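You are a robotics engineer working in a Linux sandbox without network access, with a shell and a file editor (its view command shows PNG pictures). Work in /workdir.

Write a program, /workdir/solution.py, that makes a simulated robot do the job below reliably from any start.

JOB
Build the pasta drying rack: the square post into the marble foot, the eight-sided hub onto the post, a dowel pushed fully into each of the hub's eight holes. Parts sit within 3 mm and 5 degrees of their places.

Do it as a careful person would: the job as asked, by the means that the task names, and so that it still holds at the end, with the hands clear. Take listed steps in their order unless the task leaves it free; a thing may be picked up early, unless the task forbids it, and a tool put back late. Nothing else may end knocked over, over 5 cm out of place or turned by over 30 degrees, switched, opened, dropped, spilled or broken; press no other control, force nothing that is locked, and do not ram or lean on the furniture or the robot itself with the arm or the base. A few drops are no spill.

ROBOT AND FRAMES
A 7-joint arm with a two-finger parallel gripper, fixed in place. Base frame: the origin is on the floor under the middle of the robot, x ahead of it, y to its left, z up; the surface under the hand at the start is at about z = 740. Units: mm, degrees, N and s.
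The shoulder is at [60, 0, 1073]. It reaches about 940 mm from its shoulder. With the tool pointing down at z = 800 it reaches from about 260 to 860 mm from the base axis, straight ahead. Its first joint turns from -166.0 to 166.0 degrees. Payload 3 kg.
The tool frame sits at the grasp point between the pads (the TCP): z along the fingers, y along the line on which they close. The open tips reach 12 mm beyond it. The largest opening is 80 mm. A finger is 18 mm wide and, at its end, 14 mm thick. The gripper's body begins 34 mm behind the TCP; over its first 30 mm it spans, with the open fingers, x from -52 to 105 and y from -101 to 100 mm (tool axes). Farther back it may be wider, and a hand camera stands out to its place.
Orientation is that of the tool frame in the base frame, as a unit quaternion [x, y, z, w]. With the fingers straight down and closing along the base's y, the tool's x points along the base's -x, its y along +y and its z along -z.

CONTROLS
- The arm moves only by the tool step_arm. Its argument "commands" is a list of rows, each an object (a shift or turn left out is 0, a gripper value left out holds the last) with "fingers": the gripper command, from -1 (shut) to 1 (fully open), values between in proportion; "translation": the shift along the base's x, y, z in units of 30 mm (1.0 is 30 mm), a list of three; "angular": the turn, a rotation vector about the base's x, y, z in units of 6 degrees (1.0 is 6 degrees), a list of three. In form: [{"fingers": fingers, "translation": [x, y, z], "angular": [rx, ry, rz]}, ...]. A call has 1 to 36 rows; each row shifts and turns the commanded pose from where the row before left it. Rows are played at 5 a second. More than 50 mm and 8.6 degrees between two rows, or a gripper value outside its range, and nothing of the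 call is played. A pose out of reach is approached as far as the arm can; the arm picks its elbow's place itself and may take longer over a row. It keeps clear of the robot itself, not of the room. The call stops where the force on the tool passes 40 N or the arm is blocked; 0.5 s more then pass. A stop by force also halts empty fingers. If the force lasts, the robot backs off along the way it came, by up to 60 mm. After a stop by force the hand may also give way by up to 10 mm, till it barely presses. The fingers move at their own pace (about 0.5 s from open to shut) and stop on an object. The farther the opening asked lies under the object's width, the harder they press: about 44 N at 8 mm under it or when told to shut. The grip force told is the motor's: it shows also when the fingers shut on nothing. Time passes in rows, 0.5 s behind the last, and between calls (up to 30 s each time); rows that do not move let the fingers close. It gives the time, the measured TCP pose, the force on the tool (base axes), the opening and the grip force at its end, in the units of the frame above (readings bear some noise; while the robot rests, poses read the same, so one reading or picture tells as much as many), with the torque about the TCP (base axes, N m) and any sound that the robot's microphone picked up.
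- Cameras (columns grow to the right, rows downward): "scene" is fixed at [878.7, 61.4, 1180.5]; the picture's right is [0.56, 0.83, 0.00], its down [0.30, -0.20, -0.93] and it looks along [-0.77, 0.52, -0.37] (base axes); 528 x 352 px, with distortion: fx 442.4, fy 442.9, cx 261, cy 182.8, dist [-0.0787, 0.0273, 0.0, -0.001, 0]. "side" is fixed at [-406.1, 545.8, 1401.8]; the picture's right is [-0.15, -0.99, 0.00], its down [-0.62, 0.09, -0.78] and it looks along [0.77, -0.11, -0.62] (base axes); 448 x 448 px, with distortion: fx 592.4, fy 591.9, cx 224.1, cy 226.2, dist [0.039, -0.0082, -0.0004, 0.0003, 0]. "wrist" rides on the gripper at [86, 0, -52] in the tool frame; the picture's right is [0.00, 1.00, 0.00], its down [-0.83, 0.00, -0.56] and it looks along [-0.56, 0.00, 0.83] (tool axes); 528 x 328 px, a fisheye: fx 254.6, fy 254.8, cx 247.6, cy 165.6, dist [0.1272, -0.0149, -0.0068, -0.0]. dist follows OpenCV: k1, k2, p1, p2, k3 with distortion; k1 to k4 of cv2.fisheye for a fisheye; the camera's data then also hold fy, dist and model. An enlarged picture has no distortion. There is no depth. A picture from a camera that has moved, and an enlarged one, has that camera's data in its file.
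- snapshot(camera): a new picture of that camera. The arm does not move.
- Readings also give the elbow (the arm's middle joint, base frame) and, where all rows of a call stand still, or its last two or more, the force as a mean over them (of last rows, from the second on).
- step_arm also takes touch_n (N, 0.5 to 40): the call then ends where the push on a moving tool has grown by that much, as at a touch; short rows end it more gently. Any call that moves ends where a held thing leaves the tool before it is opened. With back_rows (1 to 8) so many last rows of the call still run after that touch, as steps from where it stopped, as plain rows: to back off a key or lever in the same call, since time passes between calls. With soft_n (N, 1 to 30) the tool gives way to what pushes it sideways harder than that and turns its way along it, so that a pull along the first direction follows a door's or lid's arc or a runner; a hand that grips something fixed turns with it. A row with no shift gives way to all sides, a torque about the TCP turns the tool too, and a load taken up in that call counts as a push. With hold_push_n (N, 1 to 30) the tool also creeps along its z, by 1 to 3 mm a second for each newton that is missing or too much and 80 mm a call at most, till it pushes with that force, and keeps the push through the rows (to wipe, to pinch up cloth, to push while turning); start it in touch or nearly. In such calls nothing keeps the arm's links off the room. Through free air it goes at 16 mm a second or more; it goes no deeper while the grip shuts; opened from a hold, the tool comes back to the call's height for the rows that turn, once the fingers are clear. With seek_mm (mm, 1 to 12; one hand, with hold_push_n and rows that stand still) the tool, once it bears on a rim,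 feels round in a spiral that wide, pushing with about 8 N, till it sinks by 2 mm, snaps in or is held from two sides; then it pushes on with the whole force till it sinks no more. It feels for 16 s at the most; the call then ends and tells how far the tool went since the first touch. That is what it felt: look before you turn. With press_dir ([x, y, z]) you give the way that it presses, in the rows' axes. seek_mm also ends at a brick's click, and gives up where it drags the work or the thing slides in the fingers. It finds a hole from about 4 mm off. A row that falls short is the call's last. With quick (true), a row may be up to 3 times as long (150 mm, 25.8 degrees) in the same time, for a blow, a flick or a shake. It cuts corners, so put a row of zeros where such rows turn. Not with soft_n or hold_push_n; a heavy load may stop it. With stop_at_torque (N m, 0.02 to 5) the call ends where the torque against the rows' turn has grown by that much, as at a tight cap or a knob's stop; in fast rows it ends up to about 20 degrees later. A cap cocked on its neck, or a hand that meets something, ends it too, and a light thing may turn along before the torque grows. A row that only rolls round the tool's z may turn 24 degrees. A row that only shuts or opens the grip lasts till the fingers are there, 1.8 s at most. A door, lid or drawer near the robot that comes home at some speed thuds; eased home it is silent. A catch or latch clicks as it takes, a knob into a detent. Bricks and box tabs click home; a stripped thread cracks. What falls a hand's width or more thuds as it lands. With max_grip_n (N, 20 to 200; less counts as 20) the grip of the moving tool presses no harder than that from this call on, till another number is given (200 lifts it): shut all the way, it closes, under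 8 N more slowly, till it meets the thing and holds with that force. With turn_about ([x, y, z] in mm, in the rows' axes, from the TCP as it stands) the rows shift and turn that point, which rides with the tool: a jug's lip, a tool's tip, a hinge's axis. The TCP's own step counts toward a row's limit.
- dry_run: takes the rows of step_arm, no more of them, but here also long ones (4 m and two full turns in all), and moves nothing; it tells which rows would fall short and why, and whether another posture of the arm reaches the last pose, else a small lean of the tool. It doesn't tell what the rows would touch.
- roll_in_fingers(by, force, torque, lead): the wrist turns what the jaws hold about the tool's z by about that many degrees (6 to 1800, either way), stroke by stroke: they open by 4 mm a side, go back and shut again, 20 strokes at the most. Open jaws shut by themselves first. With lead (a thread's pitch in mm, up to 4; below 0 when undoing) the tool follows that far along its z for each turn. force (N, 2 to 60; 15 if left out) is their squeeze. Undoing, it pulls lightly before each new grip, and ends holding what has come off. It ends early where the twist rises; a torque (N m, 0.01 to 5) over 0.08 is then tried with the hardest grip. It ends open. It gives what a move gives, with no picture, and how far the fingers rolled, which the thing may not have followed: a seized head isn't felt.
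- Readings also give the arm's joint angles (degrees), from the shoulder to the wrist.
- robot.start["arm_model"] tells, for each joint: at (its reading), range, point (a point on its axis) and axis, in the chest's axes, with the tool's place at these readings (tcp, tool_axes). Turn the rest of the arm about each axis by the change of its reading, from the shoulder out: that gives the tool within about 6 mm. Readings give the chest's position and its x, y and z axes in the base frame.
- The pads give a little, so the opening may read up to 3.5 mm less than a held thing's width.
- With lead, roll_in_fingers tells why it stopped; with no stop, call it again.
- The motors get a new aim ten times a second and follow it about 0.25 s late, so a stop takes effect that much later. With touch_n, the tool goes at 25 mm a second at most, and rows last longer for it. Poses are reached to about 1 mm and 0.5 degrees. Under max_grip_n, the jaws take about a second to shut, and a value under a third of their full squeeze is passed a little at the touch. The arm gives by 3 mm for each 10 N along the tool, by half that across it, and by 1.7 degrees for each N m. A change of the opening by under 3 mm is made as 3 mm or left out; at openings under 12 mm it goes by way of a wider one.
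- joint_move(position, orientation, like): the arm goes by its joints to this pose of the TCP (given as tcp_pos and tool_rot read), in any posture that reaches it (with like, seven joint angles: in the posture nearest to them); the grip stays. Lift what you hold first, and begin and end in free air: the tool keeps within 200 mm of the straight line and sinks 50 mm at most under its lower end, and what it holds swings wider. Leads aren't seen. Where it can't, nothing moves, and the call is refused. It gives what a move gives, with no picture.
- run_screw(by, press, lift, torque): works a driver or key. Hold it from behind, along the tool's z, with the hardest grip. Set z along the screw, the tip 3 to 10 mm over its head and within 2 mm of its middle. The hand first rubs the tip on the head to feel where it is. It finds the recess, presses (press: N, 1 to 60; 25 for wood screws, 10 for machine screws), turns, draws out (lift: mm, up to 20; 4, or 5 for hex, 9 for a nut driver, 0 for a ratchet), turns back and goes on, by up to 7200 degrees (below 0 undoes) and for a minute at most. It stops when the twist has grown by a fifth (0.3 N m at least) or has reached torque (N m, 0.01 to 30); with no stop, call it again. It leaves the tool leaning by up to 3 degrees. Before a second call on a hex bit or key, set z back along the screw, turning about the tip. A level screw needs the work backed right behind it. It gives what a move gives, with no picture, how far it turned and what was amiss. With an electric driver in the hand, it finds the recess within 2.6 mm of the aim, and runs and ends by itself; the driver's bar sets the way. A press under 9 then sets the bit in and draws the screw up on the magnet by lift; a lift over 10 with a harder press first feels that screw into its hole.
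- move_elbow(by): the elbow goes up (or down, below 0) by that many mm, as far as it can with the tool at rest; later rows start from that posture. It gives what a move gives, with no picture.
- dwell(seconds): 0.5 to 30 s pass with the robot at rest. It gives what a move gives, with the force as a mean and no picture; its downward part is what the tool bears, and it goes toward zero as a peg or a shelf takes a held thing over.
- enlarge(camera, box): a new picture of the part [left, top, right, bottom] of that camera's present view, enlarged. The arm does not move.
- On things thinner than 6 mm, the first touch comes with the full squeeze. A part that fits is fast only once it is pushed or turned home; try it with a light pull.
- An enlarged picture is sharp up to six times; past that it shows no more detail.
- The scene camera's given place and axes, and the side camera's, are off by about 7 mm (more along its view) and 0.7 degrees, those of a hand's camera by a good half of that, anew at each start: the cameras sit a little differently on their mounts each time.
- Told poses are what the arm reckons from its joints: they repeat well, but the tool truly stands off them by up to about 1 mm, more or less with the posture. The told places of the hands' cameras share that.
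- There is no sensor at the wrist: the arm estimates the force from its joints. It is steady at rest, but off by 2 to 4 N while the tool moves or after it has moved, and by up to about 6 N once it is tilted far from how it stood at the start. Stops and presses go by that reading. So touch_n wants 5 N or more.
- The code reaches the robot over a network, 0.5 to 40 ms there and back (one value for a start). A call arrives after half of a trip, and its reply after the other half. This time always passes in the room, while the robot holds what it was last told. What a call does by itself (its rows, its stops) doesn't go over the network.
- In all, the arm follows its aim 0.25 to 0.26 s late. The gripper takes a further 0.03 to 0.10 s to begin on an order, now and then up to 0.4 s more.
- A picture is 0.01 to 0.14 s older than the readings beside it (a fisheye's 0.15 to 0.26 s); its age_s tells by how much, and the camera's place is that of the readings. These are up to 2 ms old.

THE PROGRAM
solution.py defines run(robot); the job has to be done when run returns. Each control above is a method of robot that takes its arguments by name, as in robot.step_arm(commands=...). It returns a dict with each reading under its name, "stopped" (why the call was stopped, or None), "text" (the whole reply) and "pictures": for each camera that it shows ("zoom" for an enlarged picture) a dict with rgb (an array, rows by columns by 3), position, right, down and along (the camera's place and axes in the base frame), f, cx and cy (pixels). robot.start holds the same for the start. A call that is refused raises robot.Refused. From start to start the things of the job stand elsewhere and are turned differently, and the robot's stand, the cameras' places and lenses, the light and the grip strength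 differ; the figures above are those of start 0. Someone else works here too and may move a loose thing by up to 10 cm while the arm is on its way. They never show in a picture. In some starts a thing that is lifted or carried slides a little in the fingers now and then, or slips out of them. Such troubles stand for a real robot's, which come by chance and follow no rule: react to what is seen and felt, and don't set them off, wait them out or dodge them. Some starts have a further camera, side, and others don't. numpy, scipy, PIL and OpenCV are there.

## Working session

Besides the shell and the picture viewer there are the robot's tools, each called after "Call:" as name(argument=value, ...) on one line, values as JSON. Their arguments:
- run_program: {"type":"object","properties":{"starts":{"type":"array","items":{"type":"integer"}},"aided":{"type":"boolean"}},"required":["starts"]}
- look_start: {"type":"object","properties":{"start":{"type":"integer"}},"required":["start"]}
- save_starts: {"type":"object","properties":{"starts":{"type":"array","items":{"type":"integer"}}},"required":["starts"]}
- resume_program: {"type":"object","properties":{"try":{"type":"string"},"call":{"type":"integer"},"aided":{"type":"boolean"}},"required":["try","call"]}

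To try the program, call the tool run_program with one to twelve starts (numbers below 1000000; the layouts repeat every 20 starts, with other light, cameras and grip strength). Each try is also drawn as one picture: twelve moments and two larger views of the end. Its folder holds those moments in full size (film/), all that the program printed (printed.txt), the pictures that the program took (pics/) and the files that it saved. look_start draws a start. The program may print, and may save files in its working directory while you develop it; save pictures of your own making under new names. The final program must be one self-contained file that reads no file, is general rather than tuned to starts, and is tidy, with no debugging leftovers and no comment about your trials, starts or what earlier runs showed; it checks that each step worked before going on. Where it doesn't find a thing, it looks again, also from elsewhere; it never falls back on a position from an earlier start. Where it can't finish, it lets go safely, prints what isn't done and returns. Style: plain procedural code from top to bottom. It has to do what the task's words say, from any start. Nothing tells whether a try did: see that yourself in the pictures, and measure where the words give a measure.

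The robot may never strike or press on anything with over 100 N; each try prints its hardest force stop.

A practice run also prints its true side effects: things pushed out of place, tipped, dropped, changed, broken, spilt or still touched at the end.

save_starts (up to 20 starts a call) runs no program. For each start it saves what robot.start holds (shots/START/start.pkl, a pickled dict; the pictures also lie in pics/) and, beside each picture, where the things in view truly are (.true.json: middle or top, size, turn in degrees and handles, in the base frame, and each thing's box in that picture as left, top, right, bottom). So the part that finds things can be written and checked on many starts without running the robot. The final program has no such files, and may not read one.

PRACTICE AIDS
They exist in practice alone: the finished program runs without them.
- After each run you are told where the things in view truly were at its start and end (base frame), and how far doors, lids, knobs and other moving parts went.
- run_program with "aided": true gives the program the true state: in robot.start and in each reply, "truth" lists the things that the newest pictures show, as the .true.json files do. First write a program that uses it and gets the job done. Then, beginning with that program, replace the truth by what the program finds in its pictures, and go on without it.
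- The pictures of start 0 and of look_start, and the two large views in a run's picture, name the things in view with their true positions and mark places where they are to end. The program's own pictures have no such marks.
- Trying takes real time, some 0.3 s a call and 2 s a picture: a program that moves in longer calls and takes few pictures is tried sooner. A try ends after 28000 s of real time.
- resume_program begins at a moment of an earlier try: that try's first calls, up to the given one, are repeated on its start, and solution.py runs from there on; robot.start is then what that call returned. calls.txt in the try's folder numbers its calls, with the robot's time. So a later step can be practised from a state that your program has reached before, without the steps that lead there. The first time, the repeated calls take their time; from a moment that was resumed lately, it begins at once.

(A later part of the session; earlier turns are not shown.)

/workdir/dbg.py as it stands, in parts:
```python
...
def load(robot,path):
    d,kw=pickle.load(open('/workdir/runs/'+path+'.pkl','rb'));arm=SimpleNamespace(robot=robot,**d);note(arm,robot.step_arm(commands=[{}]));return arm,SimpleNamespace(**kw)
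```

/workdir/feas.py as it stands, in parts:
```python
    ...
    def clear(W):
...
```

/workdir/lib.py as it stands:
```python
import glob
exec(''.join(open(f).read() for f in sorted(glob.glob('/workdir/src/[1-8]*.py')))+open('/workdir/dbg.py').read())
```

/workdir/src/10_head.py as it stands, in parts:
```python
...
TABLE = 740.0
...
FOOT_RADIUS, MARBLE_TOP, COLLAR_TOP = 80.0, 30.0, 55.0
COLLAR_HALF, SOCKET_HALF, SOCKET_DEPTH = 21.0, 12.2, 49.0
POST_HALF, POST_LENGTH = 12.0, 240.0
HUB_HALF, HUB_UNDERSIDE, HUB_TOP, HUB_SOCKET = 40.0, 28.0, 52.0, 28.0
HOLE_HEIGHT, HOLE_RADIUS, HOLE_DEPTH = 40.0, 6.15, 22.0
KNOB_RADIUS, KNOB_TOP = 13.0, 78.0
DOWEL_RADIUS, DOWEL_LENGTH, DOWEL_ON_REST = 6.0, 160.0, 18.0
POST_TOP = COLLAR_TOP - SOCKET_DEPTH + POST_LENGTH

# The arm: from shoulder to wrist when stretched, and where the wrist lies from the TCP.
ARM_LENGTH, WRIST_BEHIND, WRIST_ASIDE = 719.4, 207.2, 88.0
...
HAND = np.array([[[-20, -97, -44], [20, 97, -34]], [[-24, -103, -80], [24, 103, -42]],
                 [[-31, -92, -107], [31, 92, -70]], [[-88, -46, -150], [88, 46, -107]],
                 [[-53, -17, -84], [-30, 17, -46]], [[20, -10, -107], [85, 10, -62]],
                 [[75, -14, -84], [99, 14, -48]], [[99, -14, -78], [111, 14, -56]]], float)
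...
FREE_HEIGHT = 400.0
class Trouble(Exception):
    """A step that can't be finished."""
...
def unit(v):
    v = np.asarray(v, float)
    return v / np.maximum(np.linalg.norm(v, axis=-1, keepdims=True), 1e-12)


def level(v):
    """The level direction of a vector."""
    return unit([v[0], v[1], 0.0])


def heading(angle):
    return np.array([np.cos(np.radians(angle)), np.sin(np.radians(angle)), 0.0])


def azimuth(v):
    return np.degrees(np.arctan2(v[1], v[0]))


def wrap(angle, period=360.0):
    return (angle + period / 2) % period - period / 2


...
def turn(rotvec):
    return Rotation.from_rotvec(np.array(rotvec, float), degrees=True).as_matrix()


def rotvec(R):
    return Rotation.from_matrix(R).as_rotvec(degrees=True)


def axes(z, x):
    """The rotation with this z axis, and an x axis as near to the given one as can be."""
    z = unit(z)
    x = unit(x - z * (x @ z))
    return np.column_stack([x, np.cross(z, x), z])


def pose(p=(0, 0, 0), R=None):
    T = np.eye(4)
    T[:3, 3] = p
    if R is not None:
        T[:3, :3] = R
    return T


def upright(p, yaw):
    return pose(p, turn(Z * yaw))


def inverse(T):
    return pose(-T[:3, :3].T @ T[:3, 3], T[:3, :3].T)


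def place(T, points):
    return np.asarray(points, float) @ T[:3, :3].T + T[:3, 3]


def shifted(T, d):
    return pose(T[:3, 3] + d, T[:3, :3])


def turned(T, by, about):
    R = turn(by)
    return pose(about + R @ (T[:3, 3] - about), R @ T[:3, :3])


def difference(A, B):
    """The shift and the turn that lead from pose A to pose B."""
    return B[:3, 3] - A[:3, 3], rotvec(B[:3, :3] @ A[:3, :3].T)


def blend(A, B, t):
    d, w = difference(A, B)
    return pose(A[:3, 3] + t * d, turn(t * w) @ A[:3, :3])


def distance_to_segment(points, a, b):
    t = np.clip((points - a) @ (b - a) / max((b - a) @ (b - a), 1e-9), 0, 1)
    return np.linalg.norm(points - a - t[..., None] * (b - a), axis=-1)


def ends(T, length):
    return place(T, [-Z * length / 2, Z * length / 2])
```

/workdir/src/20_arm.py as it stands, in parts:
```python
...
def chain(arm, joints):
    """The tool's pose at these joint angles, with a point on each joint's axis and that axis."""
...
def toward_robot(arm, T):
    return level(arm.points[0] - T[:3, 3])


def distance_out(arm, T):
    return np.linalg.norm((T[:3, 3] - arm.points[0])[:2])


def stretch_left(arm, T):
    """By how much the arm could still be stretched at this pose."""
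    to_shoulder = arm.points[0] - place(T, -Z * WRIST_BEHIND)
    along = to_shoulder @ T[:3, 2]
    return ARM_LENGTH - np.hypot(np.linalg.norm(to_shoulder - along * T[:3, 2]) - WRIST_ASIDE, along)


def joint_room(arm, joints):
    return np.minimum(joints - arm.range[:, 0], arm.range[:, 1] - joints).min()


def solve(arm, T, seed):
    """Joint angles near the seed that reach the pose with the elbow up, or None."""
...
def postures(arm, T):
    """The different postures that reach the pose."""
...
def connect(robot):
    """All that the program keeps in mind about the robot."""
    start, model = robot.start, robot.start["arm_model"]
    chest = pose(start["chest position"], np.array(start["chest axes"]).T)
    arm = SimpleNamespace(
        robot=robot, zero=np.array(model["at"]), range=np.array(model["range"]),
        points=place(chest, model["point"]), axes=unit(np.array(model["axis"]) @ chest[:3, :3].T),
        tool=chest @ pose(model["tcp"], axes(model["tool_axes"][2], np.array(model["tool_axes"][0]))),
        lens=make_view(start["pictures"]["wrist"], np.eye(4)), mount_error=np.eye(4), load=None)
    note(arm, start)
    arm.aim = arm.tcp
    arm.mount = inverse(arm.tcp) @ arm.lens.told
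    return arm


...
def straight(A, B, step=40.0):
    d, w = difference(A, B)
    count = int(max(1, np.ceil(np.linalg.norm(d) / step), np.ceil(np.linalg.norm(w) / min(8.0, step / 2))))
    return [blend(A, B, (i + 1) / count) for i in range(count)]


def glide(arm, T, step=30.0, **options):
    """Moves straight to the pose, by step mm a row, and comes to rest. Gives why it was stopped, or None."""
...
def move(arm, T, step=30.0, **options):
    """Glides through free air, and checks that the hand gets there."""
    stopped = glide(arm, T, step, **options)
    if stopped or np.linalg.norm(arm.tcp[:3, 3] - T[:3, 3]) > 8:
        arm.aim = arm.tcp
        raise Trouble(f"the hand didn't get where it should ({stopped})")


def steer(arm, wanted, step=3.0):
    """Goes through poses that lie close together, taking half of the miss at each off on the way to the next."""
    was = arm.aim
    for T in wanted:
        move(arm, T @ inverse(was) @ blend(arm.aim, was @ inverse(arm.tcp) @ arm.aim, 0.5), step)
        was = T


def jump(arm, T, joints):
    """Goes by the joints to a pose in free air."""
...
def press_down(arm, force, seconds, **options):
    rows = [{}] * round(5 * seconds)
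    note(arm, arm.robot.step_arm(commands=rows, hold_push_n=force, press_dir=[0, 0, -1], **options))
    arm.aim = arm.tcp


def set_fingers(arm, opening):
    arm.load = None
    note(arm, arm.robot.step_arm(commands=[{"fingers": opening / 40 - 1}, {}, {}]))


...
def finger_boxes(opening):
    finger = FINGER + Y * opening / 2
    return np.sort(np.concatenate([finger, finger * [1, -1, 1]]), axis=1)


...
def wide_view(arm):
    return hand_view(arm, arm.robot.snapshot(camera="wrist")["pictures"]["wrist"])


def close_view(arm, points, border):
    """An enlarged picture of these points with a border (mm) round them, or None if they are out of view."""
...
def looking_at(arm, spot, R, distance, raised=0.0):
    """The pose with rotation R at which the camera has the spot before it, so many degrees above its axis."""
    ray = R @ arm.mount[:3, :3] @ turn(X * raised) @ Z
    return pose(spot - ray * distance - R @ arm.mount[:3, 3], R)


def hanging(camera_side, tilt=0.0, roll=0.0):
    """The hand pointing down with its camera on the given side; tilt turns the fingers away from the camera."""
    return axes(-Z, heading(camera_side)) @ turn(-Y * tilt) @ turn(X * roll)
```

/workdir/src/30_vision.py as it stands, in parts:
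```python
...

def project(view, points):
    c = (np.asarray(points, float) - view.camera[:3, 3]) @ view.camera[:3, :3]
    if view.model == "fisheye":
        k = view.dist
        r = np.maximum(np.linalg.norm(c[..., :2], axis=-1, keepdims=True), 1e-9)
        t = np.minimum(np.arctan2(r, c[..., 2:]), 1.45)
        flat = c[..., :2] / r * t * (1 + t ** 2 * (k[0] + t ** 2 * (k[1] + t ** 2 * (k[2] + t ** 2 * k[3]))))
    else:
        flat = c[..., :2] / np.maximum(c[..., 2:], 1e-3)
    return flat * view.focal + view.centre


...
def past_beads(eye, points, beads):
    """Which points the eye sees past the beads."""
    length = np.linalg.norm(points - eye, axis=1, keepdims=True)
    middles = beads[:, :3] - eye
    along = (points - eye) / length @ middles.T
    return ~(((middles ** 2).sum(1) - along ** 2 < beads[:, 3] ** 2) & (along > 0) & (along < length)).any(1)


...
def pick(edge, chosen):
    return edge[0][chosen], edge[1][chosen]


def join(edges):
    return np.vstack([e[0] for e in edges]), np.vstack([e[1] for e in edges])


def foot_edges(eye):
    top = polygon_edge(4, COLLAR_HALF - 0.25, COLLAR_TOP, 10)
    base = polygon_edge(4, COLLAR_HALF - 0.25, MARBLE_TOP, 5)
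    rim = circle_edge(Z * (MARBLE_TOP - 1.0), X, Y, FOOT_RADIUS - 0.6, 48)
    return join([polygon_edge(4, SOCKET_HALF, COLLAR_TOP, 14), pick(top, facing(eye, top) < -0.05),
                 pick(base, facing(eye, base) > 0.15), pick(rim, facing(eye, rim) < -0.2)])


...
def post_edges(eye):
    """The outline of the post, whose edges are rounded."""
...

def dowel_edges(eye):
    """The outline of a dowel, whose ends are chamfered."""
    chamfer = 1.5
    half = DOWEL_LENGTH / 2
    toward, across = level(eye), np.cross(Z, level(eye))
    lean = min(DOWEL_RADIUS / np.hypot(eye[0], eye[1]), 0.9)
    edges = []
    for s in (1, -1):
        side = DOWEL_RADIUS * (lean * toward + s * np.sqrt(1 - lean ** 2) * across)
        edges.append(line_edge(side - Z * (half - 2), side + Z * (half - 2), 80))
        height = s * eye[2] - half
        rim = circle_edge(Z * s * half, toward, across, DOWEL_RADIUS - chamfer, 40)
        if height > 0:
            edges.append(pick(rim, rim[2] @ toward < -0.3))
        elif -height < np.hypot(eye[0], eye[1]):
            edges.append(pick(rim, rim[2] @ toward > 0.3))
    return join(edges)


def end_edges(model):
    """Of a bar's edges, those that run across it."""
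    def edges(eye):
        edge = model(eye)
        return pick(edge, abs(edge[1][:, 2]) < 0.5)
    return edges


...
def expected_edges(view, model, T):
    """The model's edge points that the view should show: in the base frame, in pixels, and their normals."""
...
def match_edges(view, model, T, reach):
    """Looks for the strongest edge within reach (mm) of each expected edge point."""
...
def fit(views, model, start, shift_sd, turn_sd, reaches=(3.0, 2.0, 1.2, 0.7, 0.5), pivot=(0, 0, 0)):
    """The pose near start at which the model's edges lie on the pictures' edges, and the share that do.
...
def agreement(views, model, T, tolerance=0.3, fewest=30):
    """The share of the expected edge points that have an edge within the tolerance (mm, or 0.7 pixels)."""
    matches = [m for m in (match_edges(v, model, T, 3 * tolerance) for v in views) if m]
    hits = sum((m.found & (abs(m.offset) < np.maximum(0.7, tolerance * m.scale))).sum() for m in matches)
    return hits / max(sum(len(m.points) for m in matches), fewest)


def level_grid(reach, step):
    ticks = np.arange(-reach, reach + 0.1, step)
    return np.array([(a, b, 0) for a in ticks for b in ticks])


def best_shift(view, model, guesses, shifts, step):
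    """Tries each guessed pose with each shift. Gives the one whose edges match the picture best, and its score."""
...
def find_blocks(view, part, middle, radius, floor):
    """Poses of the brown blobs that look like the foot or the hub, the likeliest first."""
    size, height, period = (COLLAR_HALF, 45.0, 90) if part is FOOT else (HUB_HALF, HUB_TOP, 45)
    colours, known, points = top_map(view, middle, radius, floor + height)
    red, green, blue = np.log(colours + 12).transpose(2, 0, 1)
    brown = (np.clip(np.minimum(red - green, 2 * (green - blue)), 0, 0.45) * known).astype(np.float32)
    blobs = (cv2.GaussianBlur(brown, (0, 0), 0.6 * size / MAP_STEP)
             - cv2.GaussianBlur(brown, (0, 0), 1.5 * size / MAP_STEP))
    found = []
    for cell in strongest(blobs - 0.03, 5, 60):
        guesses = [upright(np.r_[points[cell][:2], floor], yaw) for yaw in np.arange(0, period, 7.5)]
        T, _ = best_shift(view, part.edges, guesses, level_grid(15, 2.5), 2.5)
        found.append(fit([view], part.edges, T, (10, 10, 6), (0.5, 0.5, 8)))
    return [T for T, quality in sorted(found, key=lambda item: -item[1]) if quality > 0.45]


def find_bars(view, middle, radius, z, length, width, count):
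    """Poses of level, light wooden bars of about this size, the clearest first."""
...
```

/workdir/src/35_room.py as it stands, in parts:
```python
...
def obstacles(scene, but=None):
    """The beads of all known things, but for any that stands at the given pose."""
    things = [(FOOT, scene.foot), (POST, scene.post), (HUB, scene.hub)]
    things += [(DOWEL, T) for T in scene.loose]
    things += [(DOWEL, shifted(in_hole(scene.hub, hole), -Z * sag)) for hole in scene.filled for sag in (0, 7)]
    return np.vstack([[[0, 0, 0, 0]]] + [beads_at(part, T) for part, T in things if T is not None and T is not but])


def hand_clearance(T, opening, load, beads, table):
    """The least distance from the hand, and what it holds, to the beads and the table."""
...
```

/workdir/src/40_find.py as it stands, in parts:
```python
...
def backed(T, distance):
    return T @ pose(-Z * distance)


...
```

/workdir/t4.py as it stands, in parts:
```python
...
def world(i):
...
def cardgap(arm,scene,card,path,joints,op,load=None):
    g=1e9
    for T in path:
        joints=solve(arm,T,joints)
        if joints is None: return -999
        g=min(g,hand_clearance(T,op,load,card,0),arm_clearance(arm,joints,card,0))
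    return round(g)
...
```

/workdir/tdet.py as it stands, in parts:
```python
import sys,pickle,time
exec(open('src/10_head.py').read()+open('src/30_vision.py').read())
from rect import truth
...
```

```bash
cd /workdir; cat > t6.py <<'E'
from t4 import *
for i in (9,18):
    arm,scene,card,pu,pv=world(i)
    post = scene.post
    uv=lambda T:(round(T[:3,3]@U-pu),round(T[:3,3]@V-pv))
    print(i,'foot',uv(scene.foot),'dowels',sorted(uv(d) for d in scene.loose),azimuth(scene.loose[0][:3,2]))
    outward = level(np.cross(post[:3, 2], Z)); outward *= -np.sign(outward @ toward_robot(arm, post))
    a=level(post[:3,2]); a=a*np.sign(a@V)
    beads=obstacles(scene,post)
    for s in range(-60,31,10):
      for tilt in (0,):
        line=[]
        for lean in (12,15,18,21,24):
          depth=15
          R = turn(np.cross(-Z, outward) * lean) @ hanging(azimuth(a), tilt)
          spot = post[:3, 3] + a*s
          grip = backed(pose(spot, R), depth)
          H=backed(grip,35);C=shifted(H,-outward*200+Z*80)
          cg=min(hand_clearance(T,36,None,card,0) for T in (grip,H,blend(H,C,.15),blend(H,C,.3),blend(H,C,.45)))
          line.append('L%d st %3.0f gap %4.1f card %2.0f'%(lean,stretch_left(arm,grip),hand_clearance(grip, POST_OPENING, None, beads, 0),cg))
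        print(s,' | '.join(line))
E
python3 t6.py; cat hand.py | head -60
```

```text
9 foot (81, 363) dowels [(-98, 172), (-65, 174), (-30, 176), (3, 178), (37, 181), (71, 182), (105, 185), (139, 186)] 139.0
-60 L12 st  -0 gap 13.8 card -1 | L15 st   9 gap  8.6 card -1 | L18 st  17 gap  3.6 card -1 | L21 st  24 gap -1.4 card -1 | L24 st  31 gap -6.0 card -1
-50 L12 st  -1 gap 13.8 card -1 | L15 st   8 gap  8.6 card -1 | L18 st  16 gap  3.5 card -1 | L21 st  23 gap -1.4 card -1 | L24 st  30 gap -6.0 card -1
-40 L12 st  -2 gap 13.8 card -1 | L15 st   7 gap  8.6 card -1 | L18 st  15 gap  3.5 card -1 | L21 st  23 gap -1.4 card -1 | L24 st  29 gap -6.0 card -1
-30 L12 st  -3 gap 12.3 card -1 | L15 st   6 gap  8.0 card -1 | L18 st  14 gap  2.2 card -1 | L21 st  21 gap -1.9 card -1 | L24 st  28 gap -6.0 card -1
-20 L12 st  -4 gap  7.1 card -1 | L15 st   5 gap  1.6 card  4 | L18 st  13 gap -2.6 card  4 | L21 st  20 gap -4.0 card  4 | L24 st  27 gap -6.0 card  4
-10 L12 st  -6 gap  6.7 card  3 | L15 st   3 gap  0.9 card  9 | L18 st  11 gap -4.8 card 11 | L21 st  19 gap -6.0 card 10 | L24 st  26 gap -6.0 card 10
0 L12 st  -7 gap  6.7 card  3 | L15 st   2 gap  0.9 card  9 | L18 st  10 gap -4.8 card 15 | L21 st  17 gap -6.0 card 19 | L24 st  24 gap -6.0 card 18
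10 L12 st  -8 gap  6.7 card  4 | L15 st   0 gap  0.9 card 10 | L18 st   8 gap -4.8 card 16 | L21 st  16 gap -6.0 card 22 | L24 st  23 gap -7.2 card 26
20 L12 st -10 gap  6.4 card  7 | L15 st  -1 gap  0.8 card 14 | L18 st   7 gap -4.9 card 20 | L21 st  14 gap -10.5 card 26 | L24 st  21 gap -15.7 card 32
30 L12 st -12 gap  6.4 card 11 | L15 st  -3 gap  0.8 card 18 | L18 st   5 gap -4.9 card 25 | L21 st  12 gap -10.5 card 31 | L24 st  19 gap -15.7 card 36
18 foot (90, 361) dowels [(-90, 134), (-57, 139), (-23, 143), (11, 148), (44, 154), (78, 158), (112, 163), (146, 167)] 143.0
-60 L12 st  16 gap 13.8 card -1 | L15 st  24 gap  8.1 card -1 | L18 st  32 gap  2.3 card -1 | L21 st  40 gap -3.2 card -1 | L24 st  47 gap -6.0 card -1
-50 L12 st  14 gap 14.0 card -1 | L15 st  23 gap  8.2 card -1 | L18 st  31 gap  2.5 card -1 | L21 st  39 gap -2.8 card -1 | L24 st  46 gap -5.7 card -1
-40 L12 st  13 gap 14.1 card -1 | L15 st  22 gap  8.4 card -1 | L18 st  30 gap  2.8 card -1 | L21 st  37 gap -2.4 card -1 | L24 st  44 gap -5.1 card -1
-30 L12 st  12 gap 10.6 card -1 | L15 st  20 gap  7.1 card -1 | L18 st  29 gap  3.0 card -0 | L21 st  36 gap -1.8 card  2 | L24 st  43 gap -4.5 card  4
-20 L12 st  10 gap  6.7 card -0 | L15 st  19 gap  1.5 card -1 | L18 st  27 gap -3.4 card  3 | L21 st  34 gap -5.2 card  9 | L24 st  41 gap -6.0 card 10
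-10 L12 st   9 gap  6.6 card  6 | L15 st  17 gap  1.5 card  5 | L18 st  25 gap -3.5 card  8 | L21 st  33 gap -6.0 card 15 | L24 st  40 gap -6.0 card 18
0 L12 st   7 gap  6.6 card 15 | L15 st  15 gap  1.5 card 12 | L18 st  24 gap -3.5 card 14 | L21 st  31 gap -6.0 card 21 | L24 st  38 gap -8.8 card 26
10 L12 st   5 gap  6.6 card 23 | L15 st  14 gap  1.5 card 21 | L18 st  22 gap -3.5 card 22 | L21 st  29 gap -6.9 card 27 | L24 st  36 gap -11.6 card 33
20 L12 st   3 gap  5.9 card 25 | L15 st  12 gap  1.5 card 30 | L18 st  20 gap -3.5 card 30 | L21 st  27 gap -6.9 card 33 | L24 st  34 gap -11.6 card 39
30 L12 st   1 gap -4.1 card 28 | L15 st   9 gap -4.1 card 34 | L18 st  17 gap -4.1 card 38 | L21 st  25 gap -6.9 card 41 | L24 st  32 gap -11.6 card 46
import pickle,numpy as np,cv2
from base import px
L=pickle.load(open('runs/004_start0/log.pkl','rb'))
ims=[]
for l,ax in((L[0],0),(L[2],1)):
    a,z=np.meshgrid(np.arange(-125,125,.4),np.arange(-135,25,.4))
    T=np.zeros((a.size,3));T[:,ax]=a.ravel();T[:,2]=z.ravel()
    q=px(l['pic'],T@l['R'].T+l['p']).astype(np.float32).reshape(*a.shape,2)
    im=cv2.remap(l['pic']['rgb'],q[...,0],q[...,1],cv2.INTER_CUBIC)[...,::-1].copy()
    for k in range(-120,121,20): cv2.line(im,(int((k+125)/.4),0),(int((k+125)/.4),999),(0,200,0),1);cv2.putText(im,str(k),(int((k+125)/.4),12),0,.4,(0,0,255))
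    for k in range(-120,21,20): cv2.line(im,(0,int((k+135)/.4)),(999,int((k+135)/.4)),(0,200,0),1);cv2.putText(im,str(k),(0,int((k+135)/.4)),0,.4,(0,0,255))
    ims.append(im)
cv2.imwrite('tmp/a.png',np.hstack(ims))
```

```bash
cd /workdir; cat > t6.py <<'E'
from t4 import *
for i in range(20):
    arm,scene,card,pu,pv=world(i)
    uv=lambda T:(round(T[:3,3]@U-pu),round(T[:3,3]@V-pv))
    d=max(scene.loose,key=lambda T:T[:3,3]@U)
    a=level(d[:3,2]); a=a*np.sign(a@V)
    out=[]
    for sgn in (1,-1):
      for t in (20,):
        along=np.array([np.cos(np.radians(t)),0,np.sin(np.radians(t))])
        held=pose(Z*3+along*(80-84),axes(along,-Z))
        G=pose(d[:3,3],axes(a*sgn,Z))@inverse(held)
        H=backed(G,35);C=shifted(H,toward_robot(arm,G)*200+Z*80)
        q=postures(arm,G)
        out.append('tail %+d stretch %3.0f grip %s path %s up80 %s'%(np.sign(-G[:3,2]@V),stretch_left(arm,G),[cardgap(arm,scene,card,[G],j,20) for j in q],[cardgap(arm,scene,card,[G]+straight(H,C,20),j,20) for j in q],[cardgap(arm,scene,card,[backed(G,80)],j,20) for j in q]))
    print(i,len(scene.loose),'last',uv(d),'foot',uv(scene.foot),' | '.join(out))
E
python3 t6.py
```

```text
0 8 last (144, 181) foot (62, 400) tail -1 stretch 159 grip [12] path [12] up80 [29] | tail +1 stretch 127 grip [10] path [10] up80 [6]
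1 8 last (137, 190) foot (91, 417) tail -1 stretch  51 grip [20] path [20] up80 [39] | tail +1 stretch  55 grip [19] path [19] up80 [14]
2 8 last (109, 185) foot (67, 395) tail -1 stretch 138 grip [48] path [48] up80 [41] | tail +1 stretch 120 grip [48] path [48] up80 [48]
3 8 last (115, 213) foot (37, 439) tail -1 stretch 129 grip [40] path [40] up80 [43] | tail +1 stretch 122 grip [45] path [45] up80 [43]
4 8 last (165, 174) foot (98, 439) tail -1 stretch 129 grip [-1] path [-1] up80 [27] | tail +1 stretch 131 grip [-1] path [-1] up80 [-1]
5 8 last (148, 173) foot (46, 435) tail -1 stretch  96 grip [9] path [9] up80 [28] | tail +1 stretch  99 grip [9] path [9] up80 [12]
6 8 last (112, 195) foot (54, 401) tail -1 stretch 126 grip [44] path [44] up80 [50] | tail +1 stretch 138 grip [45] path [45] up80 [46]
7 8 last (122, 182) foot (77, 395) tail -1 stretch 134 grip [34] path [34] up80 [38] | tail +1 stretch 109 grip [32] path [32] up80 [26]
8 8 last (146, 126) foot (87, 349) tail -1 stretch 190 grip [6] path [0] up80 [-1] | tail +1 stretch 199 grip [13] path [13] up80 [24]
9 8 last (139, 186) foot (81, 363) tail -1 stretch  56 grip [17] path [17] up80 [39] | tail +1 stretch  57 grip [18] path [18] up80 [21]
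10 8 last (128, 160) foot (77, 360) tail -1 stretch 174 grip [31] path [31] up80 [14] | tail +1 stretch 159 grip [26] path [26] up80 [24]
11 8 last (148, 170) foot (47, 403) tail -1 stretch 194 grip [9] path [9] up80 [24] | tail +1 stretch 184 grip [9] path [9] up80 [11]
12 8 last (120, 177) foot (65, 416) tail -1 stretch 136 grip [36] path [36] up80 [36] | tail +1 stretch 103 grip [33] path [33] up80 [28]
13 8 last (120, 187) foot (88, 409) tail -1 stretch  83 grip [36] path [36] up80 [41] | tail +1 stretch  70 grip [35] path [35] up80 [31]
14 8 last (149, 151) foot (76, 363) tail -1 stretch  91 grip [11] path [11] up80 [5] | tail +1 stretch  97 grip [10] path [10] up80 [16]
15 8 last (147, 185) foot (78, 417) tail -1 stretch  52 grip [10] path [10] up80 [38] | tail +1 stretch  44 grip [10] path [10] up80 [10]
16 8 last (121, 193) foot (62, 416) tail -1 stretch 168 grip [32] path [32] up80 [42] | tail +1 stretch 174 grip [38] path [38] up80 [39]
17 8 last (154, 175) foot (28, 396) tail -1 stretch  94 grip [2] path [2] up80 [27] | tail +1 stretch  89 grip [2] path [2] up80 [0]
18 8 last (146, 167) foot (90, 361) tail -1 stretch  45 grip [11] path [11] up80 [22] | tail +1 stretch  49 grip [12] path [12] up80 [17]
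19 8 last (122, 213) foot (83, 419) tail -1 stretch  75 grip [36] path [36] up80 [43] | tail +1 stretch  73 grip [36] path [36] up80 [34]
```

```bash
cd /workdir; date; git add -A src dbg.py lib.py mk.sh >/dev/null; git commit -qm wip; python3 - <<'E'
import re
def sub(path,a,b):
    s=open(path).read(); assert s.count(a)==1,(path,a,s.count(a)); open(path,'w').write(s.replace(a,b))
sub('src/10_head.py',"POST_TOP = COLLAR_TOP - SOCKET_DEPTH + POST_LENGTH\n","POST_TOP = COLLAR_TOP - SOCKET_DEPTH + POST_LENGTH\nHUB_ON_POST = POST_TOP - HUB_SOCKET\n")
sub('src/10_head.py','''def ends(T, length):
    return place(T, [-Z * length / 2, Z * length / 2])
''','''def ends(T, length):
    return place(T, [-Z * length / 2, Z * length / 2])


def apart(A, B):
    return np.linalg.norm(A[:3, 3] - B[:3, 3])


def backed(T, distance):
    return T @ pose(-Z * distance)


def in_socket(foot, quarter=0):
    """The pose of the post standing in the foot; its z points down."""
    return foot @ pose(Z * (POST_TOP - POST_LENGTH / 2), axes(-Z, heading(90 * quarter)))


def on_post(post, quarter=0):
    """The pose of the hub sitting on the standing post."""
    return upright(ends(post, POST_LENGTH)[0] - Z * HUB_SOCKET, azimuth(post[:3, 0]) + 90 * quarter)


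def in_hole(hub, hole, depth=HOLE_DEPTH):
    """The pose of a dowel that is so deep in this hole; its z points outward and its x up."""
    out = heading(45 * hole)
    return hub @ pose(Z * HOLE_HEIGHT + out * (HUB_HALF - depth + DOWEL_LENGTH / 2), axes(out, Z))


def depth_in(hub, hole, dowel):
    return HUB_HALF - place(inverse(hub) @ dowel, -Z * DOWEL_LENGTH / 2) @ heading(45 * hole)

''')
sub('src/20_arm.py',"if stopped or np.linalg.norm(arm.tcp[:3, 3] - T[:3, 3]) > 8:","if stopped or apart(arm.tcp, T) > 8:")
sub('src/30_vision.py','''def dowel_edges(eye):''','''def stand_edges(eye):
    """The foot's edges that show past the post standing in it, and the lower part of that post."""
    post = in_socket(np.eye(4))
    points, tangents = post_edges(place(inverse(post), eye))
    sides, foot = (place(post, points), tangents @ post[:3, :3].T), foot_edges(eye)
    return join([pick(foot, past_beads(eye, foot[0], beads_at(POST, post))),
                 pick(sides, abs(sides[0][:, 2] - COLLAR_TOP - 35) < 30)])


def dowel_edges(eye):''')
sub('src/30_vision.py','''(COLLAR_HALF, 45.0, 90) if part is FOOT else (HUB_HALF, HUB_TOP, 45)''','''(HUB_HALF, HUB_TOP, 45) if part is HUB else (COLLAR_HALF, 45.0, 90)''')
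sub('src/30_vision.py','''def project(view, points):''','''def screened(view, beads):
    """The view, with these beads known to stand in the way."""
    if view is not None:
        view.beads = np.vstack([view.beads, beads])
    return view


def project(view, points):''')
E
cat > src/35_room.py <<'E'

# ---------------------------------------------------------------- keeping clear

def bead_ring(count, radius, z, size, first=0.0):
    return [[*(heading(first + 360 * i / count) * radius + Z * z), size] for i in range(count)]


def bead_row(length, size, count):
    return [[0, 0, z, size] for z in np.linspace(size - length / 2, length / 2 - size, count)]


# Each part with its edges, how far a fit may shift and turn it as it lies, the share of its edges that must be
# seen, the beads (middle and radius) that stand for its body, and the fingers' opening on it and round it.
FOOT = SimpleNamespace(
    name="foot", edges=foot_edges, shift_sd=(5, 5, 3), turn_sd=(0.3, 0.3, 5), least=0.72,
    beads=np.array(bead_ring(40, 75, 24.5, 6) + bead_ring(12, 50, 14, 16) + bead_ring(4, 21, 49, 8, 45)))
STAND = SimpleNamespace(
    name="foot with the post", edges=stand_edges, shift_sd=(5, 5, 3), turn_sd=(0.3, 0.3, 5), least=0.62,
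    beads=FOOT.beads)
POST = SimpleNamespace(
    name="post", edges=post_edges, shift_sd=(1, 5, 5), turn_sd=(3, 0.3, 0.5), least=0.68,
    beads=np.array(bead_row(POST_LENGTH + 12, 16, 28)), width=2 * POST_HALF, opening=40.0)
HUB = SimpleNamespace(
    name="hub", edges=hub_edges, shift_sd=(5, 5, 3), turn_sd=(1, 1, 4), least=0.68,
    beads=np.array(bead_ring(16, 31, 40, 13) + bead_ring(4, 18, 9, 12, 45) + bead_ring(8, 9, 74, 4)
                   + [[0, 0, 22, 26], [0, 0, 52, 14], [0, 0, 64, 14]]), width=2 * KNOB_RADIUS, opening=46.0)
DOWEL = SimpleNamespace(
    name="dowel", edges=dowel_edges, shift_sd=(3, 4, 4), turn_sd=(3, 0.5, 0.01), least=0.68,
    beads=np.array(bead_row(DOWEL_LENGTH + 4, DOWEL_RADIUS, 32)), width=2 * DOWEL_RADIUS, opening=20.0)


def beads_at(part, T):
    return np.column_stack([place(T, part.beads[:, :3]), part.beads[:, 3]])


def beads_of(things):
    return np.vstack([[[0, 0, 0, 0]]] + [beads_at(part, T) for part, T in things])


def spokes(scene):
    """The dowels in the hub."""
    return [(DOWEL, scene.hub @ T) for T in scene.filled.values()]


def obstacles(scene, but=None):
    """The beads of all known things, but for any that has the given pose."""
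    things = [(FOOT, scene.foot), (POST, scene.post), (HUB, scene.hub)] + [(DOWEL, T) for T in scene.loose]
    return beads_of([(part, T) for part, T in things + spokes(scene)
                     if T is not None and (but is None or apart(T, but) > 1)])


def hand_clearance(T, opening, load, beads, table):
    """The least distance from the hand, and what it holds, to the beads and the table."""
    boxes = np.concatenate([HAND + [[-2], [2]], finger_boxes(opening)])
    local = place(inverse(T), beads[:, :3])[:, None]
    outside = np.linalg.norm(np.maximum(np.maximum(boxes[:, 0] - local, local - boxes[:, 1]), 0), axis=2)
    gap = min((outside - beads[:, 3:]).min(), (boxes * T[2, :3]).min(1).sum(1).min() + T[2, 3] - table)
    if load:
        held = beads_at(load.part, T @ load.held)
        gap = min(gap, (np.linalg.norm(held[:, None, :3] - beads[:, :3], axis=2) - held[:, 3:] - beads[:, 3]).min())
    return gap


def arm_clearance(arm, joints, beads, table):
    """The least distance from the wrist and the forearm to the beads, or to small things on the table."""
    T, points, directions = chain(arm, joints)
    elbow, wrist, forearm, bulge = points[3], points[5], directions[4], points[5] + 82 * directions[5]
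    links = [(place(T, -Z * 140), place(T, -Z * 225), 58), (place(T, -Z * WRIST_BEHIND), wrist, 62),
             (wrist, bulge, 66), (bulge, wrist - 210 * forearm, 58), (wrist - 200 * forearm, elbow, 70)]
    return min(min((distance_to_segment(beads[:, :3], a, b) - beads[:, 3]).min(), min(a[2], b[2]) - table - 30) - size
               for a, b, size in links)


def rehearse(arm, scene, path, joints, opening, load, but=None):
    """Follows the path in thought. Gives the least clearance on it and the joint angles at its end."""
    beads, least = obstacles(scene, but), np.inf
    for T in path:
        joints = solve(arm, T, joints)
        if joints is None:
            return -np.inf, None
        least = min(least, hand_clearance(T, opening, load, beads, scene.table),
                    arm_clearance(arm, joints, beads, scene.table) - 4)
    return least, joints


def best_posture(arm, scene, path, opening, load=None, but=None):
    """The joint angles from which the path is best followed, or None, and their merit (up to about 30)."""
    best, best_merit = None, -np.inf
    stretch = min(stretch_left(arm, T) for T in path)
    for joints in postures(arm, path[0]) if stretch > 1 else []:
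        gap, last = rehearse(arm, scene, path, joints, opening, load, but)
        if gap > 0:
            room = min(joint_room(arm, joints), joint_room(arm, last), stretch)
            merit = min(room, 20) - 0.3 * abs(joints[2]) + 0.3 * min(gap, 30)
            if merit > best_merit:
                best, best_merit = joints, merit
    return best, best_merit


def way_up(arm, scene, T, joints, opening, load, inward=None):
    """The corners of a way from the pose up into the free air, the joint angles there, and its clearance.

    Nothing is known of what stands beyond the parts, so from far out the way leads toward the robot first.
    """
    drift = (toward_robot(arm, T) if inward is None else inward) * np.clip(distance_out(arm, T) - 520, 0, 200)
    away = np.zeros(3) if scene.foot is None else level(T[:3, 3] - scene.foot[:3, 3])
    height = max(scene.table + FREE_HEIGHT - T[2, 3], 0)
    best = [], None, -np.inf
    for aside in (0, 40, 80, 120):
        for climb, share in ((80, 1), (20, 1), (120, 1), (height, 0)):
            corner = shifted(T, share * drift + aside * away + Z * min(climb, height))
            top = shifted(T, drift + aside * away + Z * height)
            gap, last = rehearse(arm, scene, straight(T, corner, 25) + straight(corner, top, 25), joints, opening, load)
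            if gap > best[2] + 2:
                best = [corner, top], last, gap
            if gap > 10:
                return best
    return best


def rise(arm, scene, inward=None):
    """Takes the hand up into the free air, feeling its way where there is little room."""
    corners, _, gap = way_up(arm, scene, arm.aim, arm.joints, arm.opening, arm.load, inward)
    for T in corners or [shifted(arm.aim, Z * max(scene.table + FREE_HEIGHT - arm.aim[2, 3], 0))]:
        if apart(T, arm.aim) > 1:
            move(arm, T, 30 if gap > 5 else 5, **({} if gap > 5 else {"touch_n": 10}))


def travel(arm, scene, T, joints, inward=None):
    """Takes the hand to the pose: straight if it is near and the way is clear, else over everything."""
    if apart(arm.aim, T) < 220 and np.linalg.norm(difference(arm.aim, T)[1]) < 75:
        gap, last = rehearse(arm, scene, straight(arm.aim, T, 25), arm.joints, arm.opening, arm.load)
        if gap > 10 and abs(last - joints).max() < 25:
            return move(arm, T)
    corners, high_joints, gap = way_up(arm, scene, T, joints, arm.opening, arm.load, inward)
    if gap < 0:
        raise Trouble("there is no clear way")
    rise(arm, scene)
    jump(arm, corners[1], high_joints)
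    if apart(corners[0], arm.aim) > 5:
        move(arm, corners[0])
    move(arm, T, 20)


def visit(arm, scene, choices):
    """Takes the hand to the first of these poses that it can reach with room to spare. Tells whether it did."""
    for T in choices:
        if apart(T, arm.aim) < 5 and np.linalg.norm(difference(arm.aim, T)[1]) < 3:
            return True
        joints, merit = best_posture(arm, scene, [T], arm.opening, arm.load)
        if merit > 15 and way_up(arm, scene, T, joints, arm.opening, arm.load)[2] > 8:
            travel(arm, scene, T, joints)
            return True
    return False

E
cat > src/40_find.py <<'E'

# ---------------------------------------------------------------- finding and measuring

def shows_end(view, part, T):
    return len(expected_edges(view, end_edges(part.edges), T)[0]) >= 6


def fit_bar(views, part, T, shift_sd, turn_sd, pivot=(0, 0, 0)):
    """Fits a post or dowel that may have slid along its length. An end that should show must be found."""
    T, _ = fit(views, part.edges, T, shift_sd, turn_sd, (3.0, 2.0, 1.0), pivot)
    with_end = [view for view in views if shows_end(view, part, T)]
    if with_end:
        T, _ = best_shift(with_end[0], part.edges, [T], np.arange(-24, 24.1, 1.0)[:, None] * T[:3, 2], 1.0)
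    T, quality = fit(views, part.edges, T, shift_sd, turn_sd, (2.0, 1.2, 0.7, 0.5), pivot)
    if with_end and agreement(with_end, end_edges(part.edges), T, 0.6, 8) < 0.35:
        quality *= 0.8
    return T, quality


def locate(view, part, guess, slack):
    """The part's pose, within slack (mm) of the guess, or None if the picture doesn't show it there."""
    if view is None:
        return None
    guesses = [turned(guess, Z * angle, guess[:3, 3]) for angle in (0, -2, 2)]
    T, _ = best_shift(view, part.edges, guesses, level_grid(slack, 1.5), 1.5)
    if part is POST or part is DOWEL:
        T, quality = fit_bar([view], part, T, part.shift_sd, part.turn_sd)
        quality *= agreement([view], end_edges(part.edges), T, 0.6, 8) > 0.4
    else:
        T, quality = fit([view], part.edges, T, part.shift_sd, part.turn_sd)
    return T if quality > part.least else None


def view_of(arm, part, T, border):
    return close_view(arm, beads_at(part, T)[:, :3], part.beads[:, 3].min() + border)


def measure(arm, part, guess, behind=()):
    """Measures a part that should be in view at the guessed pose, maybe partly behind other things."""
    T = locate(screened(view_of(arm, part, guess, 20), beads_of(behind)), part, guess, 12)
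    if T is None:
        raise Trouble(f"the {part.name} isn't where it was")
    return T


def along_ray(first, second, part, T, spot, pitches):
    """Settles what a first view of a bar leaves open, its distance and its pitch, by a second view."""
    ray = unit(spot - first.camera[:3, 3])
    guesses = [turned(T, unit(np.cross(ray, T[:3, 2])) * pitch, spot) for pitch in pitches]
    return best_shift(second, part.edges, guesses, np.arange(-21, 21.1, 1.5)[:, None] * ray, 1.0)[0]


def lookouts(arm, scene, spot, floor):
    """Takes the hand to one high place after another, first over the spot, and yields where it looks."""
    side = azimuth(spot - arm.points[0])
    reach = np.clip(np.linalg.norm((spot - arm.points[0])[:2]), 480, 740)
    height = max(scene.table + FREE_HEIGHT + 100 - floor, 440)
    for swing, nearer in ((0, 0), (-18, 0), (18, 0), (0, 170), (-40, 60), (40, 60), (-70, 100), (70, 100)):
        middle = np.r_[arm.points[0, :2], floor] + heading(side + swing) * (reach - nearer)
        choices = [looking_at(arm, middle, hanging(side + swing + camera_side, tilt), height, -6)
                   for camera_side, tilt in ((0, -25), (-30, -25), (0, -35), (0, -45), (-90, -25), (180, -15))]
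        if visit(arm, scene, choices):
            yield middle


def search(arm, scene, part, spot, floor, count=1, last_seen=()):
    """Looks for so many parts of a kind on a level floor, near the spot first. Gives the poses of those found."""
    found = []
    for middle in lookouts(arm, scene, spot, floor):
        view = wide_view(arm)
        if part is POST:
            guesses = find_bars(view, middle, 450, floor + POST_HALF, POST_LENGTH, POST.width, 5)
        elif part is DOWEL:
            guesses = find_bars(view, middle, 450, floor + DOWEL_ON_REST, DOWEL_LENGTH, DOWEL.width, 16)
        else:
            guesses = find_blocks(view, part, middle, 450, floor)
        for guess in guesses + [T for T in last_seen if T is not None]:
            if all(apart(guess, other) > 12 for other in found):
                T = locate(view_of(arm, part, guess, 30), part, guess, 7.5)
                if T is not None and all(apart(T, other) > 9 for other in found):
                    found.append(T)
            if len(found) == count:
                return found
    return found


def find(arm, scene, part, spot, last_seen=None):
    found = search(arm, scene, part, spot, scene.table, 1, [last_seen])
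    if not found:
        raise Trouble(f"the {part.name} is nowhere to be seen")
    return found[0]


def solve_mount(views, foot):
    """The mount's error and the foot's pose that best explain all views, and the worst view's misfit (mm)."""
    error = inverse(views[0].told) @ views[0].camera
    x = np.r_[error[:3, 3], rotvec(error[:3, :3]), foot[:3, 3], azimuth(foot[:3, 0]), np.zeros(3 * len(views))]
    matches = [match_edges(view, foot_edges, view.foot, 0.5) for view in views]
    local = [place(inverse(m.view.foot), m.points[m.found]) for m in matches]

    def misses(x):
        parts = [x[:3] / [4, 4, 8], x[3:6] / 0.6, [(x[8] - TABLE) / 3], x[10:] / 0.15]
        for k, (m, points) in enumerate(zip(matches, local)):
            m.view.camera = m.view.told @ pose(x[:3], turn(x[3:6]))
            pixels = project(m.view, place(upright(x[6:9] + x[10 + 3 * k:13 + 3 * k], x[9]), points))
            parts.append(np.arcsinh(((pixels - m.pixels[m.found]) * m.normals[m.found]).sum(1)))
        return np.concatenate(parts)

    x = least_squares(misses, x, max_nfev=40).x
    return pose(x[:3], turn(x[3:6])), upright(x[6:9], x[9]), np.linalg.norm(x[10:].reshape(-1, 3), axis=1).max()


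def calibrate(arm, scene):
    """Learns how the hand camera sits on its mount, by looking at the foot from several sides."""
    inward = azimuth(toward_robot(arm, scene.foot))
    views = []
    for side, tilt, roll, distance, raised in ((180, -20, 0, 300, 12), (180, -20, 0, 170, 0), (120, -5, 0, 175, -8),
                                               (60, -15, -15, 170, 10), (0, 22, 0, 200, 0), (-50, 0, 15, 170, 10),
                                               (0, 0, 0, 180, 0), (0, 0, 0, 330, 0)):
        T = looking_at(arm, place(scene.foot, Z * 50), hanging(inward + side, tilt, roll), distance, raised)
        if visit(arm, scene, [T]):
            view = view_of(arm, FOOT, scene.foot, 15)
            view.foot = locate(view, FOOT, scene.foot, 15)
            if view.foot is not None:
                views.append(view)
                scene.foot = view.foot
    if len(views) < 5:
        raise Trouble("the foot can't be seen from enough sides")
    mount_error, foot, misfit = solve_mount(views, scene.foot)
    if misfit > 2.0:
        raise Trouble("the views of the foot don't agree")
    arm.mount_error, arm.calibrated, scene.foot, scene.table = mount_error, True, foot, foot[2, 3]

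E
cat > src/45_grip.py <<'E'

# ---------------------------------------------------------------- gripping

HOVER = 36.0


def bar_in_hand(pitch, offset, depth):
    """A bar between the pads, so deep beyond the TCP, with its z pitched from the tool's x toward the tool's z."""
    along = turn(-Y * pitch) @ X
    return pose(Z * depth + along * offset, axes(along, -Z))


def bar_grip(arm, bar, sign, lean, held):
    """A grip on a lying bar, with the hand leaning toward the robot, and the low way to it from that side."""
    inward = level(np.cross(bar[:3, 2], Z))
    inward *= 1 if inward @ toward_robot(arm, bar) > 0 else -1
    grip = pose(bar[:3, 3], axes(sign * bar[:3, 2], Z + inward * np.tan(np.radians(lean)))) @ inverse(held)
    path = [shifted(backed(grip, HOVER), inward * 80 + Z * 35), backed(grip, HOVER), grip]
    return SimpleNamespace(bar=bar, held=held, grip=grip, inward=inward, path=path, joints=None)


def can_follow(arm, scene, part, plan):
    """Whether the arm can get to a grip on a bar. Notes the posture for it in the plan."""
    plan.joints, plan.merit = best_posture(arm, scene, plan.path, part.opening, but=plan.bar)
    return plan.joints is not None and way_up(
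        arm, scene, plan.path[0], plan.joints, part.opening, None, plan.inward)[2] > 4


def close_in(arm, scene, part, plan):
    """Brings the hand over a bar, and measures the bar from two places on the way."""
    set_fingers(arm, part.opening)
    travel(arm, scene, plan.path[0], plan.joints, plan.inward)
    first = view_of(arm, part, plan.bar, 20)
    T, _ = best_shift(first, part.edges, [plan.bar], level_grid(9, 1.5), 1.5)
    T, quality = fit_bar([first], part, T, part.shift_sd, part.turn_sd)
    if quality > 0.55:
        move(arm, plan.path[1], 5, touch_n=9)
        second = view_of(arm, part, T, 16)
        T = along_ray(first, second, part, T, T[:3, 3], (0, -3, 3, -6, 6, -9, 9, -12, 12))
        T, quality = fit_bar([first, second], part, T, 4, (3, 3, part.turn_sd[2]))
    if quality < 0.6:
        raise Trouble(f"the {part.name} isn't where it was")
    return T


def grasp(arm, part, grip, held):
    """Goes down onto a part, shuts the fingers and checks the grip. held is its pose in the tool frame."""
    move(arm, backed(grip, HOVER), 12)
    steer(arm, [backed(grip, HOVER - 3), backed(grip, HOVER - 6)])
    touched = glide(arm, arm.aim @ pose(Z * (HOVER - 6)), 4, touch_n=8)
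    if touched and apart(arm.tcp, grip) > 4:
        move(arm, backed(arm.aim, HOVER), 8)
        raise Trouble(f"the hand met something on its way to the {part.name}")
    set_fingers(arm, 0)
    if not -2.5 < arm.opening - part.width < 1.2:
        set_fingers(arm, part.opening)
        move(arm, backed(arm.aim, HOVER), 8)
        raise Trouble(f"the fingers didn't get hold of the {part.name}")
    miss = inverse(arm.tcp) @ grip
    held = pose(miss[:3, 3] * [1, 0, 1], turn(rotvec(miss[:3, :3]) * Y)) @ held
    arm.load = SimpleNamespace(part=part, held=held, taken_at=arm.tcp, failures=0)


def load_views(arm, groups, border):
    """An enlarged picture of each group of points on what the hand holds."""
    views = [close_view(arm, place(arm.tcp @ arm.load.held, points), border) for points in groups]
    views = [view for view in views if view is not None]
    if not views:
        raise Trouble(f"the {arm.load.part.name} can't be seen in the hand")
    for view in views:
        view.beads = view.beads[:0]
    return views


def update_load(arm, T, quality):
    if quality < 0.5:
        raise Trouble(f"the {arm.load.part.name} can't be made out in the hand")
    arm.load.held = inverse(arm.tcp) @ T


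def look_at_held_bar(arm):
    """Measures how a bar lies between the pads, which leave it free to slide and swing in their plane."""
    part, gripped = arm.load.part, Z * inverse(arm.load.held)[2, 3]
    stretches = [np.linspace(gripped, end[:3], 12) for end in part.beads[[0, -1]]]
    views = load_views(arm, stretches, part.width / 2 + 6)
    T, quality = fit_bar(views, part, arm.tcp @ arm.load.held, (4, 0.5, 4), (0.5, 4, part.turn_sd[2]), gripped)
    update_load(arm, T, quality)


def seat(arm, home, depth):
    """Lowers the held part into a fit of this depth and presses it home. Gives how far above home it stays."""
    def hand_at(gap):
        return shifted(home, Z * (depth + gap)) @ inverse(arm.load.held)

    def height():
        return (arm.tcp @ arm.load.held - home)[2, 3]

    move(arm, hand_at(13), 5)
    steer(arm, [hand_at(10), hand_at(7), hand_at(4)])
    glide(arm, shifted(arm.aim, -Z * (depth + 8)), 2.5, touch_n=8)
    if height() > depth - 5:
        press_down(arm, 15, 1, seek_mm=5)
    if height() < depth - 5:
        press_down(arm, 15, 3)
    return height()


def put_back(arm, scene):
    """Lays what the hand holds down where it was taken from."""
    spot, part = arm.load.taken_at, arm.load.part
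    joints, _ = best_posture(arm, scene, [shifted(spot, Z * 40)], arm.opening)
    if joints is None:
        raise Trouble("there is no way back")
    travel(arm, scene, shifted(spot, Z * 40), joints)
    glide(arm, spot, 3, touch_n=6)
    set_fingers(arm, part.opening)
    move(arm, backed(arm.aim, HOVER), 10)

E
cat > src/50_post.py <<'E'

# ---------------------------------------------------------------- the post

def plan_standing(arm, scene, held):
    """The best quarter turn for standing up the post so held, with the posture for it; None if there is none."""
    best, best_merit = None, -np.inf
    for quarter in range(4):
        low = in_socket(scene.foot, quarter) @ inverse(held)
        facing_out = -level(low[:3, 2]) @ toward_robot(arm, low)
        if facing_out > -0.35:
            path = [shifted(low, Z * (SOCKET_DEPTH + 60)), low, backed(low, 70)]
            joints, merit = best_posture(arm, scene, path, 50, but=scene.post)
            if merit + 15 * facing_out > best_merit:
                best, best_merit = (quarter, joints), merit + 15 * facing_out
    return best


def plan_post_grip(arm, scene):
    """The best grip on the lying post from which it can be stood up.

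    Fingers that slant toward the end that will go down keep the wrist high at the foot. A leaning hand reaches
    farther; the post then rolls flat against the pads as they shut. The room round the foot is meant for the
    rack and so is free: the hand keeps abreast of the foot if it can.
    """
    beads, plans, standing = obstacles(scene, scene.post), [], {}
    for sign, slant, offset, lean in product((1, -1), (20, 10, 0), range(0, 91, 15), range(0, 28, 3)):
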